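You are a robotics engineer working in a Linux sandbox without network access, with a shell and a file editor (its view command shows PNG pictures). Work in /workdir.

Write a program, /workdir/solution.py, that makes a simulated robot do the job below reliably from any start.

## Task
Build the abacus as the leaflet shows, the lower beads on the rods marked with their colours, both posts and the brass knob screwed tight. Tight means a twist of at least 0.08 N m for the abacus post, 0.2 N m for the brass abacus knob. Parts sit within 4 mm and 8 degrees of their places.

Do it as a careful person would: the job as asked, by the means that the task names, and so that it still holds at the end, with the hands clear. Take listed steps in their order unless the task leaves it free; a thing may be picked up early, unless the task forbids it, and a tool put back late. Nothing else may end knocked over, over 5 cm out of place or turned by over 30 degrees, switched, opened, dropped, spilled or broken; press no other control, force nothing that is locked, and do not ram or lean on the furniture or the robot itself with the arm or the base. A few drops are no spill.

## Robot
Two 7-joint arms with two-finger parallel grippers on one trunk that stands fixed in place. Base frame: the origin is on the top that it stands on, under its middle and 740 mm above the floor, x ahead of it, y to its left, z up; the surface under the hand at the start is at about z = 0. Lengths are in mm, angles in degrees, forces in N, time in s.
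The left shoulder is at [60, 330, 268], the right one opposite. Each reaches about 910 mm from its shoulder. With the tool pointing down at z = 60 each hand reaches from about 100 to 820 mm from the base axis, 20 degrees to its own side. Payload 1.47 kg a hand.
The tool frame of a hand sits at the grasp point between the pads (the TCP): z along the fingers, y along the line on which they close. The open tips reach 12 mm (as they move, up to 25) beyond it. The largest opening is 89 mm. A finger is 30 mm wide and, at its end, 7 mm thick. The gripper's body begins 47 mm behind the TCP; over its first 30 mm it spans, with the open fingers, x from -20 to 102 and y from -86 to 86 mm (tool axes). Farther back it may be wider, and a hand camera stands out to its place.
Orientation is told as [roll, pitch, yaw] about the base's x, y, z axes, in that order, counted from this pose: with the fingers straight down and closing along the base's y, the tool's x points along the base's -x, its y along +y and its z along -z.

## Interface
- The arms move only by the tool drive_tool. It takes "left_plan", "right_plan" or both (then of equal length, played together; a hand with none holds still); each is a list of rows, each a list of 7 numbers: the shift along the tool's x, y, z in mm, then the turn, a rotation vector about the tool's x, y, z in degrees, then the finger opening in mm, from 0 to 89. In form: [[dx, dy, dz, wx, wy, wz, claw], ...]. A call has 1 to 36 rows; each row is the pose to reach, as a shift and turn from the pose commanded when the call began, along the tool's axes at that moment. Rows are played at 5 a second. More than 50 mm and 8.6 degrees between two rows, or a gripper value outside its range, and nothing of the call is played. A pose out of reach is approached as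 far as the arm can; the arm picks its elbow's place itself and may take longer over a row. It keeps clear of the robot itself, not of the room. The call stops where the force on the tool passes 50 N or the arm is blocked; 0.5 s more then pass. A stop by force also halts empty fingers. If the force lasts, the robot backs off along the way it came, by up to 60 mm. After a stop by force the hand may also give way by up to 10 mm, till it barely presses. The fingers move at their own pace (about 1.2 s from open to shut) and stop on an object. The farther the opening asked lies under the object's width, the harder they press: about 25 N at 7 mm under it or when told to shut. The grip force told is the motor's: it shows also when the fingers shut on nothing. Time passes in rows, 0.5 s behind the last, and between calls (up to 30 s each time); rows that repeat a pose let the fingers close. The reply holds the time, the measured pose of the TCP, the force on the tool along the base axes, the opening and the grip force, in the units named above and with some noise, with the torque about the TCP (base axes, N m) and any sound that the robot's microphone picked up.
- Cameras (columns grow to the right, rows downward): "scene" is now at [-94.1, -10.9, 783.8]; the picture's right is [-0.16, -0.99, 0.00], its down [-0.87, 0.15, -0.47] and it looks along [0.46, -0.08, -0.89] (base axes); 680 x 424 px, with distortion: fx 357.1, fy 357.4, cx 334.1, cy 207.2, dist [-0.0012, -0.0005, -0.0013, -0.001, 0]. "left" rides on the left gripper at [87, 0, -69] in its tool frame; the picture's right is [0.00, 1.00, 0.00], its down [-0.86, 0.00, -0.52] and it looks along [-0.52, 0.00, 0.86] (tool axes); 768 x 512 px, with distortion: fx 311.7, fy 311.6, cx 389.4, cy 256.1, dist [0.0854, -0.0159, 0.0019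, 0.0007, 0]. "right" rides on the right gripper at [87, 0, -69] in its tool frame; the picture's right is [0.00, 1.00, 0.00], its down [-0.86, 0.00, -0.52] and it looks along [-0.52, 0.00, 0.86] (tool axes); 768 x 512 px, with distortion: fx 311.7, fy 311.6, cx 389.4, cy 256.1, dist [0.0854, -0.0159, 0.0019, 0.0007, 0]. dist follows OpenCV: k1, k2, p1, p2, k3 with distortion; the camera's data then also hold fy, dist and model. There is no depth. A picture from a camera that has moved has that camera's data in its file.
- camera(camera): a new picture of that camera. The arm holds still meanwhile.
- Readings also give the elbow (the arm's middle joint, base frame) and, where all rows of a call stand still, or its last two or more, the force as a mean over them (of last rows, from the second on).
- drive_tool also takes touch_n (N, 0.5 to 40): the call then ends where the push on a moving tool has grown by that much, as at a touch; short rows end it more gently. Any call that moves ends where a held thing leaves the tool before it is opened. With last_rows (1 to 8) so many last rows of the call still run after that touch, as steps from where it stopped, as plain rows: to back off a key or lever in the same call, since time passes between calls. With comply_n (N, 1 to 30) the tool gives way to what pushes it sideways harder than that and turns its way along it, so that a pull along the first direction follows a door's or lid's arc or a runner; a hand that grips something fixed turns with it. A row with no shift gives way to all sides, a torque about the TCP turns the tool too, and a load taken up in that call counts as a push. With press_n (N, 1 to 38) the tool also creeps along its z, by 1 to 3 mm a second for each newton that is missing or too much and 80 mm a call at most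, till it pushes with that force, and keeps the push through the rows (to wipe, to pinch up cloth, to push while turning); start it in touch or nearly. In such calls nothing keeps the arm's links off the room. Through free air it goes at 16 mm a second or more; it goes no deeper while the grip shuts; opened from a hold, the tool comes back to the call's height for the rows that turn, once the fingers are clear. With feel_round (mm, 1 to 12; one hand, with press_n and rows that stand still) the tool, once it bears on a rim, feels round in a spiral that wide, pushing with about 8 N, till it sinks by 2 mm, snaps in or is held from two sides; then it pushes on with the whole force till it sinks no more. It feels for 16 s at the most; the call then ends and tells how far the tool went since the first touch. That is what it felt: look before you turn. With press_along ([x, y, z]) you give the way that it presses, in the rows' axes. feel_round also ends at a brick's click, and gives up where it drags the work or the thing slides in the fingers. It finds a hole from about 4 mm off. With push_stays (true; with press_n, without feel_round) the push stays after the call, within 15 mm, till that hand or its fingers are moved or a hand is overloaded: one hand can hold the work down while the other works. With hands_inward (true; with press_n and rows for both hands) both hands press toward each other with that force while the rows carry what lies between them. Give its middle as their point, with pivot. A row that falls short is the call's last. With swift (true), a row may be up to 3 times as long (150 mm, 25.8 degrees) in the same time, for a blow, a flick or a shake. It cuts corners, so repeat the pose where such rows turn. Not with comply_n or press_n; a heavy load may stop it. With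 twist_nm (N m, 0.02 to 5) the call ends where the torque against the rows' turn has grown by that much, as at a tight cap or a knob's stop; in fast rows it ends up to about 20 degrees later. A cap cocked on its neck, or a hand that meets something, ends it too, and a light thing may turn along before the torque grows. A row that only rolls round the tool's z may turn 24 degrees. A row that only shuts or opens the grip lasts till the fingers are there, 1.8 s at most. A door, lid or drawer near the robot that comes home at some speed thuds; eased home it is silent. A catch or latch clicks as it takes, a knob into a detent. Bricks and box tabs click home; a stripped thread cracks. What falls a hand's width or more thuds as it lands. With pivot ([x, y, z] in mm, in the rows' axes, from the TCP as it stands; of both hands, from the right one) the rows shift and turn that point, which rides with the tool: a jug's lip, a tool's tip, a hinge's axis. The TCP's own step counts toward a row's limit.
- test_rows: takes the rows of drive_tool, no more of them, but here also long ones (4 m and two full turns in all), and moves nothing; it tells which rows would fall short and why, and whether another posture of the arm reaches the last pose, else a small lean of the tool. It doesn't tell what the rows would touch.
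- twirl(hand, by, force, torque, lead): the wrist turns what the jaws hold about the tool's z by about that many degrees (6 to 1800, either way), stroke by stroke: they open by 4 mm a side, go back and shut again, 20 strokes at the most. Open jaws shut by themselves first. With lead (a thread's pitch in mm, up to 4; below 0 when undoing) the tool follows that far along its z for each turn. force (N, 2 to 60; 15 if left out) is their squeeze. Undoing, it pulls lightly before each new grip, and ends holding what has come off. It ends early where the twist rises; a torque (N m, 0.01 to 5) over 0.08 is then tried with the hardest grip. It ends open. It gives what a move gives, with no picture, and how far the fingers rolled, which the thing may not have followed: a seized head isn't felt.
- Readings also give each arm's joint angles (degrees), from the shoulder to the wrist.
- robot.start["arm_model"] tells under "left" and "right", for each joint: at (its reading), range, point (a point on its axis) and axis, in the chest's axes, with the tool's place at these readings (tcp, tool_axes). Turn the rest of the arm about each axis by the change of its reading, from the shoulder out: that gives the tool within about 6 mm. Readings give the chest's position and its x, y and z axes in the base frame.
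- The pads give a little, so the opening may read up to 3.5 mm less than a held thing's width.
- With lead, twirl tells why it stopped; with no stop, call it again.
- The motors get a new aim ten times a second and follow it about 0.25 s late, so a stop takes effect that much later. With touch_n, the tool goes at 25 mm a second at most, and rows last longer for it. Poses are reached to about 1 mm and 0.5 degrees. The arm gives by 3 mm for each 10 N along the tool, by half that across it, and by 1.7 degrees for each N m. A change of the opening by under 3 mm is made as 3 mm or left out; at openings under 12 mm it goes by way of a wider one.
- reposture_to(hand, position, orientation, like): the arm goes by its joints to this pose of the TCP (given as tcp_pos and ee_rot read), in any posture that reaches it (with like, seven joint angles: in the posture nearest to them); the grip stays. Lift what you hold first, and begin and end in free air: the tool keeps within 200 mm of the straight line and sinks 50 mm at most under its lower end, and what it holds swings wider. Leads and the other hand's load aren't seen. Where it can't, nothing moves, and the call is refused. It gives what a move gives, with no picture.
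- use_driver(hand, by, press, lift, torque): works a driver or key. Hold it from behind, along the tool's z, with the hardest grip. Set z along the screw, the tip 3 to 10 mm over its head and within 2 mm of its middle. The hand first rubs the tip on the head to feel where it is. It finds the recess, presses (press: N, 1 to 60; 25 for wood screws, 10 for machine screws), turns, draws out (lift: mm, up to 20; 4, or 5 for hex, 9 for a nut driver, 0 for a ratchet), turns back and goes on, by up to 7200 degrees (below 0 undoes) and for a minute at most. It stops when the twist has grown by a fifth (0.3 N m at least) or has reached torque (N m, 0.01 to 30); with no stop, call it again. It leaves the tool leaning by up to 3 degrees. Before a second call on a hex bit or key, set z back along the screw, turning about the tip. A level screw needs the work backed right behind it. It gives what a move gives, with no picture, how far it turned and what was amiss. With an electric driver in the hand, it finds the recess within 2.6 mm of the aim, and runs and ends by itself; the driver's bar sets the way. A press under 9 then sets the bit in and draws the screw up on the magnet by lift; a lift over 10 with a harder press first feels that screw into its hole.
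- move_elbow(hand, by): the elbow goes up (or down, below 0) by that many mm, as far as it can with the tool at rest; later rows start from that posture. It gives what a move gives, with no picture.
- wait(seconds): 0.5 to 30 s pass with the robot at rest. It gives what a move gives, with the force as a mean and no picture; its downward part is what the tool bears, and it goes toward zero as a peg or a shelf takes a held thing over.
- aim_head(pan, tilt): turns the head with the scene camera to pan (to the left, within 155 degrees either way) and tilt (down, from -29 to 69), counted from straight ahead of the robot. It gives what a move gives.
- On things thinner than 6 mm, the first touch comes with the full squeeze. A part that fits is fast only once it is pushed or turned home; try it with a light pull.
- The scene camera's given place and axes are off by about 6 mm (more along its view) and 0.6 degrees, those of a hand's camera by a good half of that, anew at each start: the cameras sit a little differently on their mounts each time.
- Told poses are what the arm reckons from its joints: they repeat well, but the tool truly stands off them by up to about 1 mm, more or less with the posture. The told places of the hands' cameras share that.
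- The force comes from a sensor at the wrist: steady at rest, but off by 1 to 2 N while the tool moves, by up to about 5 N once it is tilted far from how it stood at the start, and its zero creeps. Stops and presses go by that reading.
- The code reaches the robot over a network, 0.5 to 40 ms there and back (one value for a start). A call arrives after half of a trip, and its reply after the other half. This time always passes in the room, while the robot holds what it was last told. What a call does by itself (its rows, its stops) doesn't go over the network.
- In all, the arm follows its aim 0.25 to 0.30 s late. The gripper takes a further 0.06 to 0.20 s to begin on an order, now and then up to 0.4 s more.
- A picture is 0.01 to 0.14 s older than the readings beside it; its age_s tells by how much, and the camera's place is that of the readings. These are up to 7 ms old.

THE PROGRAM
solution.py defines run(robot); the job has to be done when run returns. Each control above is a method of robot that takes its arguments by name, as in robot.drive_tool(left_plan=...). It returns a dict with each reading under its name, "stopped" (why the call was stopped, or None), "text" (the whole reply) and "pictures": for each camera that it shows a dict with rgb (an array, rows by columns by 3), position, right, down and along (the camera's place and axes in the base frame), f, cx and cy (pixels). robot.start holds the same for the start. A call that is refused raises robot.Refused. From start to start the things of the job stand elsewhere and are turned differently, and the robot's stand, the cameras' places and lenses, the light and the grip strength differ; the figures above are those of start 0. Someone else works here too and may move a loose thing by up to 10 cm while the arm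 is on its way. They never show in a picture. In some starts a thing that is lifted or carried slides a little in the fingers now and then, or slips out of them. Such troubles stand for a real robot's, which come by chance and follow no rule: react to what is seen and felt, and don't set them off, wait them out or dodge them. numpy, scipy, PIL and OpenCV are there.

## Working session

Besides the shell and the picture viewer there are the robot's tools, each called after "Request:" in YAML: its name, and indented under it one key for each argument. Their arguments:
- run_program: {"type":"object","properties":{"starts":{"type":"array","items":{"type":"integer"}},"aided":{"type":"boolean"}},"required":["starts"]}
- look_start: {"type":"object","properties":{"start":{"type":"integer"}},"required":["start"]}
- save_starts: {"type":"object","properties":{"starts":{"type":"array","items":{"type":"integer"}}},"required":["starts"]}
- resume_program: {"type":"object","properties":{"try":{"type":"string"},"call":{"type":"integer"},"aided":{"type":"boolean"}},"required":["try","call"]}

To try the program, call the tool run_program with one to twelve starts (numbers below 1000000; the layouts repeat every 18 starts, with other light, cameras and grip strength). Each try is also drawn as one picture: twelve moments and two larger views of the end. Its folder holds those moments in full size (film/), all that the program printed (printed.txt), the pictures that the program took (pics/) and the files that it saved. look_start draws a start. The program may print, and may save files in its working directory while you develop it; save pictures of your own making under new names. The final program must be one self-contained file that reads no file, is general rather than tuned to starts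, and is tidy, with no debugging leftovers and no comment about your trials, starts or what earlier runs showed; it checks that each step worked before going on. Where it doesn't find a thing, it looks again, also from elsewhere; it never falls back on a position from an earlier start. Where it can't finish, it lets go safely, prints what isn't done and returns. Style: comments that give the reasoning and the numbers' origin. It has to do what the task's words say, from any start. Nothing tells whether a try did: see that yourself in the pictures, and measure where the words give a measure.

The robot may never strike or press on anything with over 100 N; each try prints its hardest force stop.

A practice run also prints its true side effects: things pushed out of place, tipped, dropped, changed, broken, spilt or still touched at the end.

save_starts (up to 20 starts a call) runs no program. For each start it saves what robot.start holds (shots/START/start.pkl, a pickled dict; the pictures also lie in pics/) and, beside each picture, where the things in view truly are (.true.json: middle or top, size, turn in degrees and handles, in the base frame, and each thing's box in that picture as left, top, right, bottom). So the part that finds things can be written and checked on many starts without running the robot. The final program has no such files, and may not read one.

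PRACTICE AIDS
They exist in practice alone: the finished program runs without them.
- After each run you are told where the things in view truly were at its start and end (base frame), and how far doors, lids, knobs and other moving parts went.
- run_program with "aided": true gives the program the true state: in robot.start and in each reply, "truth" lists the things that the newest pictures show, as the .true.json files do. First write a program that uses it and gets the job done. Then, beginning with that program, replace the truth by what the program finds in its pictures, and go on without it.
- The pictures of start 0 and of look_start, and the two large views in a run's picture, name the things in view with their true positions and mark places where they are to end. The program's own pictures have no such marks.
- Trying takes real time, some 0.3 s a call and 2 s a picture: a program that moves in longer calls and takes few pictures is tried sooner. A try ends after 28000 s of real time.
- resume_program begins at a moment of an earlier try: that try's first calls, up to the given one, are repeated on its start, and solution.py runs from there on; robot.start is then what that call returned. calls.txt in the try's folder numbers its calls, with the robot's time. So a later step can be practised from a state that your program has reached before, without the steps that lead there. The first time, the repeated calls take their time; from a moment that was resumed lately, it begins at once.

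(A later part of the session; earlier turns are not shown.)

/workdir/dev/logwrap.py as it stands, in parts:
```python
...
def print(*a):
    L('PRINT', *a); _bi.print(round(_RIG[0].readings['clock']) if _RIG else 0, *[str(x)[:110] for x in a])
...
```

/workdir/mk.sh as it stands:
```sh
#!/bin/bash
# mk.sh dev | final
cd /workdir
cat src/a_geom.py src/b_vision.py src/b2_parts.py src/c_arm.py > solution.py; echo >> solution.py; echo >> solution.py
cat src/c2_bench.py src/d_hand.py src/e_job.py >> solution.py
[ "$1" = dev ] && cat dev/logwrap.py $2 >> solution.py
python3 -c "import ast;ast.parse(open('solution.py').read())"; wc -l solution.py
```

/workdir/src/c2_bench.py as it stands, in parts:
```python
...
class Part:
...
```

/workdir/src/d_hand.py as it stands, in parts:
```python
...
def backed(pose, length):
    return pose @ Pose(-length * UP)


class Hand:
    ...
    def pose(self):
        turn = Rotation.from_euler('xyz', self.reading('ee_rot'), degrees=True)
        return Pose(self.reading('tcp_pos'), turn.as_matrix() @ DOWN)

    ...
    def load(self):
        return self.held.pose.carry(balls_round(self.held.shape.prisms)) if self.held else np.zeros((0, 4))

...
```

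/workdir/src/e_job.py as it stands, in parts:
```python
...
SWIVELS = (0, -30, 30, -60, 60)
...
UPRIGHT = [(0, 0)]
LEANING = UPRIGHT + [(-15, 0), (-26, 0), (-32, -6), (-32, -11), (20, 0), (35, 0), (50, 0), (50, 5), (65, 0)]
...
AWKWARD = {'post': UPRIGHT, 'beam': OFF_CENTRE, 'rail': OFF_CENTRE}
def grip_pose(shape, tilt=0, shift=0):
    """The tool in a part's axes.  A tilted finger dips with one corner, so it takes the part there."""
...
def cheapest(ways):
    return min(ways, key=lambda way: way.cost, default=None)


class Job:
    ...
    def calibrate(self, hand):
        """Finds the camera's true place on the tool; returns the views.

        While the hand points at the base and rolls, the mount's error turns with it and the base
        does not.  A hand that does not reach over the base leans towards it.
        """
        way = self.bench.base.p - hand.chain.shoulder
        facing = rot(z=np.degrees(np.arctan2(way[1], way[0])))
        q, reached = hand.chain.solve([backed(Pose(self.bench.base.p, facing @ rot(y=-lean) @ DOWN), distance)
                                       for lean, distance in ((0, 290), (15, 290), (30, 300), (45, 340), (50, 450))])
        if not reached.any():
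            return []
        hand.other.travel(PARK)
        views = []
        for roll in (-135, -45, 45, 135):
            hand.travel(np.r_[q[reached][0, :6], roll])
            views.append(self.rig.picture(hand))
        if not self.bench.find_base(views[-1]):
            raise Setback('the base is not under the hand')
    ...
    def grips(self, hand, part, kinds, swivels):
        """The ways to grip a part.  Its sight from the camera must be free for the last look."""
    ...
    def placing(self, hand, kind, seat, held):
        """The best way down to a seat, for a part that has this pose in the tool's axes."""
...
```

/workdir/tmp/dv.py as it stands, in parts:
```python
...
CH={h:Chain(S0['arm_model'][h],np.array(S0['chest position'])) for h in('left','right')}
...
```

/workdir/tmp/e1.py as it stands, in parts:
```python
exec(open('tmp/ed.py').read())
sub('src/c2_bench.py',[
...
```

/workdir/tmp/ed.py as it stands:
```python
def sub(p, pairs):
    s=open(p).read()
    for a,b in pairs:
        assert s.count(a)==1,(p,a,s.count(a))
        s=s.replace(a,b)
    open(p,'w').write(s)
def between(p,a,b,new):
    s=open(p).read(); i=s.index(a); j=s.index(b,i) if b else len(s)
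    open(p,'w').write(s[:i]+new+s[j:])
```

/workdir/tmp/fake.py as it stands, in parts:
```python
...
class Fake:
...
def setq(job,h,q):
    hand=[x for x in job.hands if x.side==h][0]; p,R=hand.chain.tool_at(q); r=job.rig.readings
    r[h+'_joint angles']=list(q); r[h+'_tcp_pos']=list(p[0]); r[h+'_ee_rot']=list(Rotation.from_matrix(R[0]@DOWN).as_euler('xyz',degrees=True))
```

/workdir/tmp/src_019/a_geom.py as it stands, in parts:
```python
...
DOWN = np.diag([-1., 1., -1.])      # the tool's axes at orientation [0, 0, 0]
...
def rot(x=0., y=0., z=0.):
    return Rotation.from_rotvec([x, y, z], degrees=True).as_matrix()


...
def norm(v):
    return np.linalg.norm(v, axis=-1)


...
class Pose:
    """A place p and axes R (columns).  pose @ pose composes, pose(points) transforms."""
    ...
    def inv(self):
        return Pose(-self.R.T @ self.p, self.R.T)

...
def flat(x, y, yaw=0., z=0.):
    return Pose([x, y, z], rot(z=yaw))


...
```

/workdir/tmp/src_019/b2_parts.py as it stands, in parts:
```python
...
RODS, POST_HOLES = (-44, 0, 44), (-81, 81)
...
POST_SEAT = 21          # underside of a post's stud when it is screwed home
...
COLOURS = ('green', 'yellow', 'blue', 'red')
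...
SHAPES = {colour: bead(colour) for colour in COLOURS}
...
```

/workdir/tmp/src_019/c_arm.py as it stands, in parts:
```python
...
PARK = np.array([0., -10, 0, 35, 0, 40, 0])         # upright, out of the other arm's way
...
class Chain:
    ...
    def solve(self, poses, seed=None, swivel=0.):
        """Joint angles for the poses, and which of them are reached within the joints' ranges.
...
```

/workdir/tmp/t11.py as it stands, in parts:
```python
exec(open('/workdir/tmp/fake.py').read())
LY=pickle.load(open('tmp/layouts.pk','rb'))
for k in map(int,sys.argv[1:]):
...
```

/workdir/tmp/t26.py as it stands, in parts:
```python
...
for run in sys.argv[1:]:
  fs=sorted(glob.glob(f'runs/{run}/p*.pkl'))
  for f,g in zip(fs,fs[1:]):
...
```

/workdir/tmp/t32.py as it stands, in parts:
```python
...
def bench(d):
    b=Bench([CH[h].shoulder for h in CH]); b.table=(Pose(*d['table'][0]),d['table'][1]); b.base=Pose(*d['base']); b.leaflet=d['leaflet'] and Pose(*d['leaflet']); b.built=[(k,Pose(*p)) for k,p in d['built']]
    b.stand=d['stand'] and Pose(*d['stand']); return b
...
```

```bash
cd /workdir; cat tmp/fake.py; cat > tmp/t51.py <<'E'
exec(open('/workdir/tmp/fake.py').read())
# offline grip planner on the surveyed scenes of real runs
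for run in sys.argv[1:]:
    k=int(run.split('start')[1])%18
    for f in sorted(glob.glob(f'runs/{run}/p*.pkl')):
        d=pickle.load(open(f,'rb'))
        if d['by']=='pick': break
    job=Job(Fake(k)); B=job.bench; P=lambda x:None if x is None else Pose(*x)
    B.table=(P(d['table'][0]),d['table'][1]); B.base=P(d['base']); B.leaflet=P(d['leaflet']); B.stand=P(d['stand'])
    B.loose=[Part(n,Pose(*p),1.,ev) for n,p,e,ev in d['loose'] if n!='post' and ev>.6]
    B.built=[('post',flat(x,0,z=POST_SEAT)) for x in POST_HOLES]
    for h in CH: setq(job,h,PARK)
    out=[''.join(h.side[0] for h in job.hands if job.placing(h,kind,flat(x,0),grip_pose(SHAPES[kind]).inv())) for kind,x in (('green',-44),('blue',44),('beam',0),('knob',0))]
    print(run,B.base.p[:2].round(),round(B.base.yaw),out,len(B.loose)); bu=[h for h in job.hands if h.side[0] in out[0]]
    O=COLOURS[:3]+('beam','red','rail','knob'); ALL=list(B.loose)
    for p in ALL:
        B.loose=[x for x in ALL if O.index(x.kind)>O.index(p.kind)]
        if any(job.grips(h,p,UPRIGHT,[0]) for h in bu): continue
        t0=time.time(); W=[w for h in job.hands for w in job.grips(h,p,AWKWARD.get(p.kind,LEANING),SWIVELS)]; w=cheapest(W)
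        print('    ',p.kind,p.pose.p[:2].round(),len(W),None if w is None else (w.hand.side,round(w.cost),int(w.length),round(np.degrees(np.arcsin(w.goal.R[2,0]))),round(norm((w.goal.p-p.pose.p)[:2]))),round(time.time()-t0,1))
E
python3 tmp/t51.py $(ls runs | grep "^019") $(ls runs | grep "^014" | grep -v "start4\|start13")
```

```text
exec(open('/workdir/tmp/dv.py').read())
class Fake:
    class Refused(Exception): pass
    def __init__(s,k): s.start=pickle.load(open(f'/workdir/shots/{k}/start.pkl','rb'))
def setq(job,h,q):
    hand=[x for x in job.hands if x.side==h][0]; p,R=hand.chain.tool_at(q); r=job.rig.readings
    r[h+'_joint angles']=list(q); r[h+'_tcp_pos']=list(p[0]); r[h+'_ee_rot']=list(Rotation.from_matrix(R[0]@DOWN).as_euler('xyz',degrees=True))
019_start0 [380. -99.] -90 ['lr', 'lr', 'lr', 'lr'] 18
     red [143. 183.] 32 ('right', 15, 240, -15, 4) 0.6
     yellow [ 75. 223.] 32 ('left', 31, 240, -26, 0) 0.6
     yellow [  77. -198.] 32 ('right', 24, 240, -26, 0) 0.6
     red [ 197. -387.] 32 ('left', 19, 210, 20, 2) 0.5
019_start12 [410. -80.] -90 ['lr', 'lr', 'lr', 'lr'] 17
     green [178. 263.] 32 ('right', 19, 240, -26, 0) 0.7
     beam [485.  11.] 32 ('right', 19, 240, 0, 40) 0.3
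     yellow [ 206. -427.] 32 ('right', 19, 240, -15, 4) 0.5
019_start13 [344. -90.] -80 ['lr', 'lr', 'lr', 'lr'] 18
     blue [219. 313.] 32 ('right', 14, 240, -15, 4) 0.6
     red [ 38. 134.] 32 ('right', 18, 240, 20, 2) 0.6
     green [85. 30.] 32 ('right', 30, 240, -32, 8) 0.8
     green [  42. -124.] 32 ('left', 18, 240, 20, 2) 0.7
     green [ 120. -179.] 32 ('right', 19, 240, -15, 4) 0.7
     knob [ 225. -281.] 32 ('left', 10, 240, 0, 0) 0.7
     knob [  58. -241.] 16 ('right', 45, 240, -32, 8) 0.4
     yellow [ 201. -452.] 32 ('right', 19, 240, -15, 4) 0.5
     blue [  86. -465.] 16 ('right', 24, 240, -26, 0) 0.4
019_start14 [ 425. -165.] -89 ['lr', 'lr', 'lr', 'lr'] 18
     red [ 144. -427.] 26 ('right', 24, 240, -26, 0) 0.4
019_start15 [ 388. -242.] 29 ['lr', 'lr', 'lr', 'lr'] 18
     red [ 238. -463.] 22 ('right', 18, 240, -15, 4) 0.4
     yellow [ 222. -396.] 32 ('left', 18, 240, 20, 2) 0.5
019_start17 [423. 151.] -84 ['lr', 'lr', 'lr', 'lr'] 18
     blue [148. 239.] 32 ('right', 19, 240, -26, 0) 0.7
     green [267. 401.] 32 ('right', 16, 240, 20, 2) 0.6
     blue [167. 476.] 32 ('left', 19, 240, -15, 4) 0.5
     red [87. 16.] 32 ('right', 30, 240, -32, 8) 0.7
     red [139. 404.] 16 ('left', 24, 240, -26, 0) 0.4
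019_start2 [ 413. -140.] 97 ['lr', 'lr', 'lr', 'lr'] 18
     blue [103. 230.] 32 ('left', 24, 240, -26, 0) 0.6
     knob [ 131. -159.] 32 ('left', 14, 240, -15, 4) 0.7
     red [ 62. -64.] 32 ('left', 29, 240, -32, 8) 0.8
     red [ 221. -439.] 32 ('right', 18, 240, -15, 4) 0.5
     yellow [ 116. -428.] 16 ('right', 24, 240, -26, 0) 0.4
019_start4 [ 328. -121.] -163 ['lr', 'lr', 'lr', 'lr'] 18
     green [55. 76.] 32 ('left', 28, 240, -26, 0) 0.8
     yellow [ 158. -219.] 32 ('left', 24, 240, -26, 0) 0.7
     green [ 157. -324.] 32 ('left', 33, 240, -32, 13) 0.5
     blue [ 159. -450.] 30 ('right', 24, 240, -26, 0) 0.4
019_start5 [297. -86.] -91 ['lr', 'lr', 'lr', 'lr'] 18
     blue [155. 194.] 32 ('right', 14, 240, -15, 4) 0.7
     blue [86. 43.] 32 ('right', 22, 240, -26, 0) 0.7
     yellow [ 164. -201.] 32 ('left', 13, 240, -15, 4) 0.8
     blue [ 136. -268.] 32 ('left', 37, 240, -32, 13) 0.6
     knob [   2. -177.] 32 ('right', 22, 240, 20, 2) 0.6
     green [ 205. -337.] 32 ('left', 16, 210, -15, 4) 0.7
     yellow [ 156. -445.] 18 ('right', 24, 240, -26, 0) 0.4
019_start7 [407. -99.] -89 ['lr', 'lr', 'lr', 'lr'] 18
     red [168. 214.] 32 ('right', 13, 240, -15, 4) 0.6
     blue [227. 337.] 32 ('right', 15, 240, -15, 4) 0.6
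     green [  78. -140.] 32 ('left', 15, 240, -15, 4) 0.7
019_start8 [ 437. -206.] -94 ['lr', 'r', 'lr', 'lr'] 18
     yellow [ 255. -374.] 32 ('left', 16, 240, 20, 2) 0.6
     green [ 206. -461.] 32 ('right', 18, 240, -15, 4) 0.5
     yellow [ 179. -392.] 32 ('left', 21, 240, -26, 0) 0.5
019_start9 [456. 389.] 180 ['l', 'l', 'l', 'l'] 17
     yellow [215. 295.] 32 ('right', 14, 240, -15, 4) 0.7
     green [230. 218.] 32 ('right', 6, 240, 0, 0) 0.7
     yellow [ 97. -55.] 32 ('left', 20, 240, -26, 0) 0.7
     blue [133. 413.] 16 ('left', 24, 240, -26, 0) 0.4
014_start1 [470. -24.] -126 ['lr', 'lr', 'lr', 'lr'] 18
     green [198. 301.] 32 ('right', 18, 210, -15, 4) 0.7
     yellow [273. 372.] 32 ('right', 16, 240, 20, 2) 0.6
     yellow [ 190. -324.] 32 ('left', 19, 240, -26, 0) 0.6
014_start10 [417.  26.] -85 ['lr', 'lr', 'lr', 'lr'] 18
     blue [144. 229.] 32 ('right', 19, 240, -26, 0) 0.7
     green [233. 292.] 32 ('right', 10, 240, 0, 0) 0.7
     yellow [258. 412.] 32 ('right', 16, 240, 20, 2) 0.6
     yellow [  61. -206.] 32 ('right', 24, 240, -26, 0) 0.6
014_start11 [410. -79.] -90 ['lr', 'lr', 'lr', 'lr'] 18
     knob [114. -36.] 32 ('left', 20, 240, -26, 0) 0.7
     yellow [ 183. -333.] 32 ('left', 19, 240, -26, 0) 0.6
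014_start2 [ 413. -140.] 97 ['lr', 'lr', 'lr', 'lr'] 18
     blue [105. 229.] 32 ('left', 24, 240, -26, 0) 0.7
     knob [ 132. -159.] 32 ('left', 14, 240, -15, 4) 0.6
     red [ 63. -64.] 32 ('left', 29, 240, -26, 0) 0.7
     red [ 221. -439.] 32 ('right', 18, 240, -15, 4) 0.5
     yellow [ 116. -428.] 16 ('right', 24, 240, -26, 0) 0.4
014_start3 [ 398. -176.] 6 ['lr', 'lr', 'lr', 'lr'] 18
     blue [ 222. -318.] 32 ('left', 14, 240, -15, 4) 0.7
     green [ 116. -531.] 16 ('right', 18, 240, -15, 4) 0.4
014_start5 [297. -86.] -91 ['lr', 'lr', 'lr', 'lr'] 18
     blue [155. 194.] 32 ('right', 14, 240, -15, 4) 0.7
     blue [86. 43.] 32 ('right', 22, 240, -26, 0) 0.7
     yellow [ 164. -201.] 32 ('left', 13, 240, -15, 4) 0.8
     blue [ 136. -268.] 32 ('left', 38, 240, -32, 13) 0.5
     knob [   2. -177.] 32 ('right', 22, 240, 20, 2) 0.6
     green [ 204. -337.] 32 ('left', 16, 210, -15, 4) 0.7
     yellow [ 156. -446.] 18 ('right', 24, 240, -26, 0) 0.4
014_start6 [ 344. -196.] -88 ['lr', 'lr', 'lr', 'lr'] 18
     blue [ 112. -187.] 32 ('left', 19, 240, -26, 0) 0.6
     yellow [ 205. -340.] 32 ('left', 21, 120, -15, 4) 0.7
     green [95.  0.] 32 ('right', 22, 240, -26, 0) 0.9
014_start7 [407. -99.] -89 ['lr', 'lr', 'lr', 'lr'] 18
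     red [167. 214.] 32 ('right', 13, 240, -15, 4) 0.7
     blue [226. 337.] 32 ('right', 15, 240, -15, 4) 0.6
     green [  78. -141.] 32 ('left', 15, 240, -15, 4) 0.7
014_start8 [ 437. -207.] -94 ['lr', 'r', 'lr', 'lr'] 18
     yellow [ 255. -374.] 32 ('left', 16, 240, 20, 2) 0.6
     green [ 206. -461.] 32 ('right', 18, 240, -15, 4) 0.5
     yellow [ 179. -392.] 32 ('left', 21, 240, -26, 0) 0.5
014_start9 [456. 389.] 180 ['l', 'l', 'l', 'l'] 17
     knob [218. 292.] 32 ('right', 14, 240, -15, 4) 0.6
     green [230. 218.] 32 ('right', 6, 240, 0, 0) 0.7
     knob [102. -53.] 32 ('left', 20, 240, -26, 0) 0.7
     blue [133. 413.] 16 ('left', 24, 240, -26, 0) 0.4
```

```bash
cd /workdir; python3 - <<'E'
exec(open('tmp/ed.py').read())
sub('src/e_job.py',[("""        q, reached = hand.chain.solve([backed(Pose(self.bench.base.p, facing @ rot(y=-lean) @ DOWN), distance)
                                       for lean, distance in ((0, 290), (15, 290), (30, 300), (45, 340), (50, 450))])
""","""        q, reached = hand.chain.solve([backed(Pose(self.bench.base.p, facing @ rot(y=-lean) @ rot(x=180)), distance)
                                       for lean, distance in ((0, 290), (15, 290), (30, 300), (45, 340), (50, 450))])
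""")])
exec(open('/workdir/tmp/fake.py').read())
LY=pickle.load(open('tmp/layouts.pk','rb'))
for k in range(18):
    job=Job(Fake(k)); b=[flat(x,y,yaw) for n,x,y,yaw in LY[k] if 'base' in n][0]; o=[]
    for hand in job.hands:
        way=b.p-hand.chain.shoulder; facing=rot(z=np.degrees(np.arctan2(way[1],way[0])))
        q,re=hand.chain.solve([backed(Pose(b.p, facing @ rot(y=-lean) @ rot(x=180)), distance) for lean, distance in ((0, 290), (15, 290), (30, 300), (45, 340), (50, 450))])
        o.append((re.astype(int).tolist(), q[re][0].round().astype(int).tolist() if re.any() else None))
    print(k,b.p[:2],o)
E
./mk.sh dev
```

```text
0 [380. -98.] [([1, 1, 1, 0, 0], [53, 11, 0, 93, 0, 76, 0]), ([1, 1, 1, 0, 0], [36, -16, 0, 123, 0, 73, 0])]
1 [470. -23.] [([1, 1, 1, 0, 0], [41, 12, 0, 91, 0, 76, 0]), ([1, 1, 1, 0, 0], [37, 6, 0, 99, 0, 75, 0])]
2 [ 413. -140.] [([1, 1, 1, 1, 0], [53, 23, 0, 77, 0, 80, 0]), ([1, 1, 1, 0, 0], [28, -15, 0, 122, 0, 73, 0])]
3 [ 398. -176.] [([1, 1, 1, 1, 0], [56, 28, 0, 69, 0, 83, 0]), ([1, 1, 1, 0, 0], [24, -21, 0, 127, 0, 73, 0])]
4 [ 328. -121.] [([1, 1, 1, 0, 0], [59, 9, 0, 96, 0, 75, 0]), ([1, 1, 1, 0, 0], [38, -27, 0, 132, 0, 75, 0])]
5 [297. -86.] [([1, 1, 1, 0, 0], [60, 0, 0, 107, 0, 73, 0]), ([1, 1, 1, 0, 0], [46, -27, 0, 132, 0, 75, 0])]
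6 [ 344. -197.] [([1, 1, 1, 1, 0], [62, 25, 0, 73, 0, 82, 0]), ([1, 1, 0, 0, 0], [25, -33, 0, 136, 0, 76, 0])]
7 [407. -99.] [([1, 1, 1, 0, 0], [51, 15, 0, 88, 0, 77, 0]), ([1, 1, 1, 0, 0], [34, -12, 0, 119, 0, 73, 0])]
8 [ 436. -206.] [([1, 1, 1, 1, 0], [55, 44, 0, 44, 0, 93, 0]), ([1, 1, 1, 0, 0], [18, -16, 0, 123, 0, 73, 0])]
9 [457. 389.] [([1, 1, 1, 0, 0], [-8, -15, 0, 122, 0, 73, 0]), ([0, 0, 1, 1, 1], [61, 19, 0, 99, 0, 32, 0])]
10 [417.  26.] [([1, 1, 1, 0, 0], [40, -2, 0, 109, 0, 73, 0]), ([1, 1, 1, 0, 0], [45, 5, 0, 101, 0, 74, 0])]
11 [410. -80.] [([1, 1, 1, 0, 0], [50, 12, 0, 92, 0, 76, 0]), ([1, 1, 1, 0, 0], [36, -9, 0, 117, 0, 73, 0])]
12 [410. -80.] [([1, 1, 1, 0, 0], [50, 12, 0, 92, 0, 76, 0]), ([1, 1, 1, 0, 0], [36, -9, 0, 117, 0, 73, 0])]
13 [344. -90.] [([1, 1, 1, 0, 0], [56, 5, 0, 100, 0, 74, 0]), ([1, 1, 1, 0, 0], [40, -21, 0, 127, 0, 73, 0])]
14 [ 425. -165.] [([1, 1, 1, 1, 0], [54, 29, 0, 67, 0, 84, 0]), ([1, 1, 1, 0, 0], [24, -15, 0, 122, 0, 73, 0])]
15 [ 388. -242.] [([1, 1, 1, 1, 0], [60, 46, 0, 39, 0, 94, 0]), ([1, 1, 1, 0, 0], [15, -27, 0, 133, 0, 75, 0])]
16 [416. -31.] [([1, 1, 1, 0, 0], [45, 5, 0, 100, 0, 74, 0]), ([1, 1, 1, 0, 0], [40, -3, 0, 110, 0, 73, 0])]
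17 [423. 152.] [([1, 1, 1, 0, 0], [26, -14, 0, 122, 0, 73, 0]), ([1, 1, 1, 1, 0], [53, 26, 0, 71, 0, 82, 0])]
1609 solution.py
```

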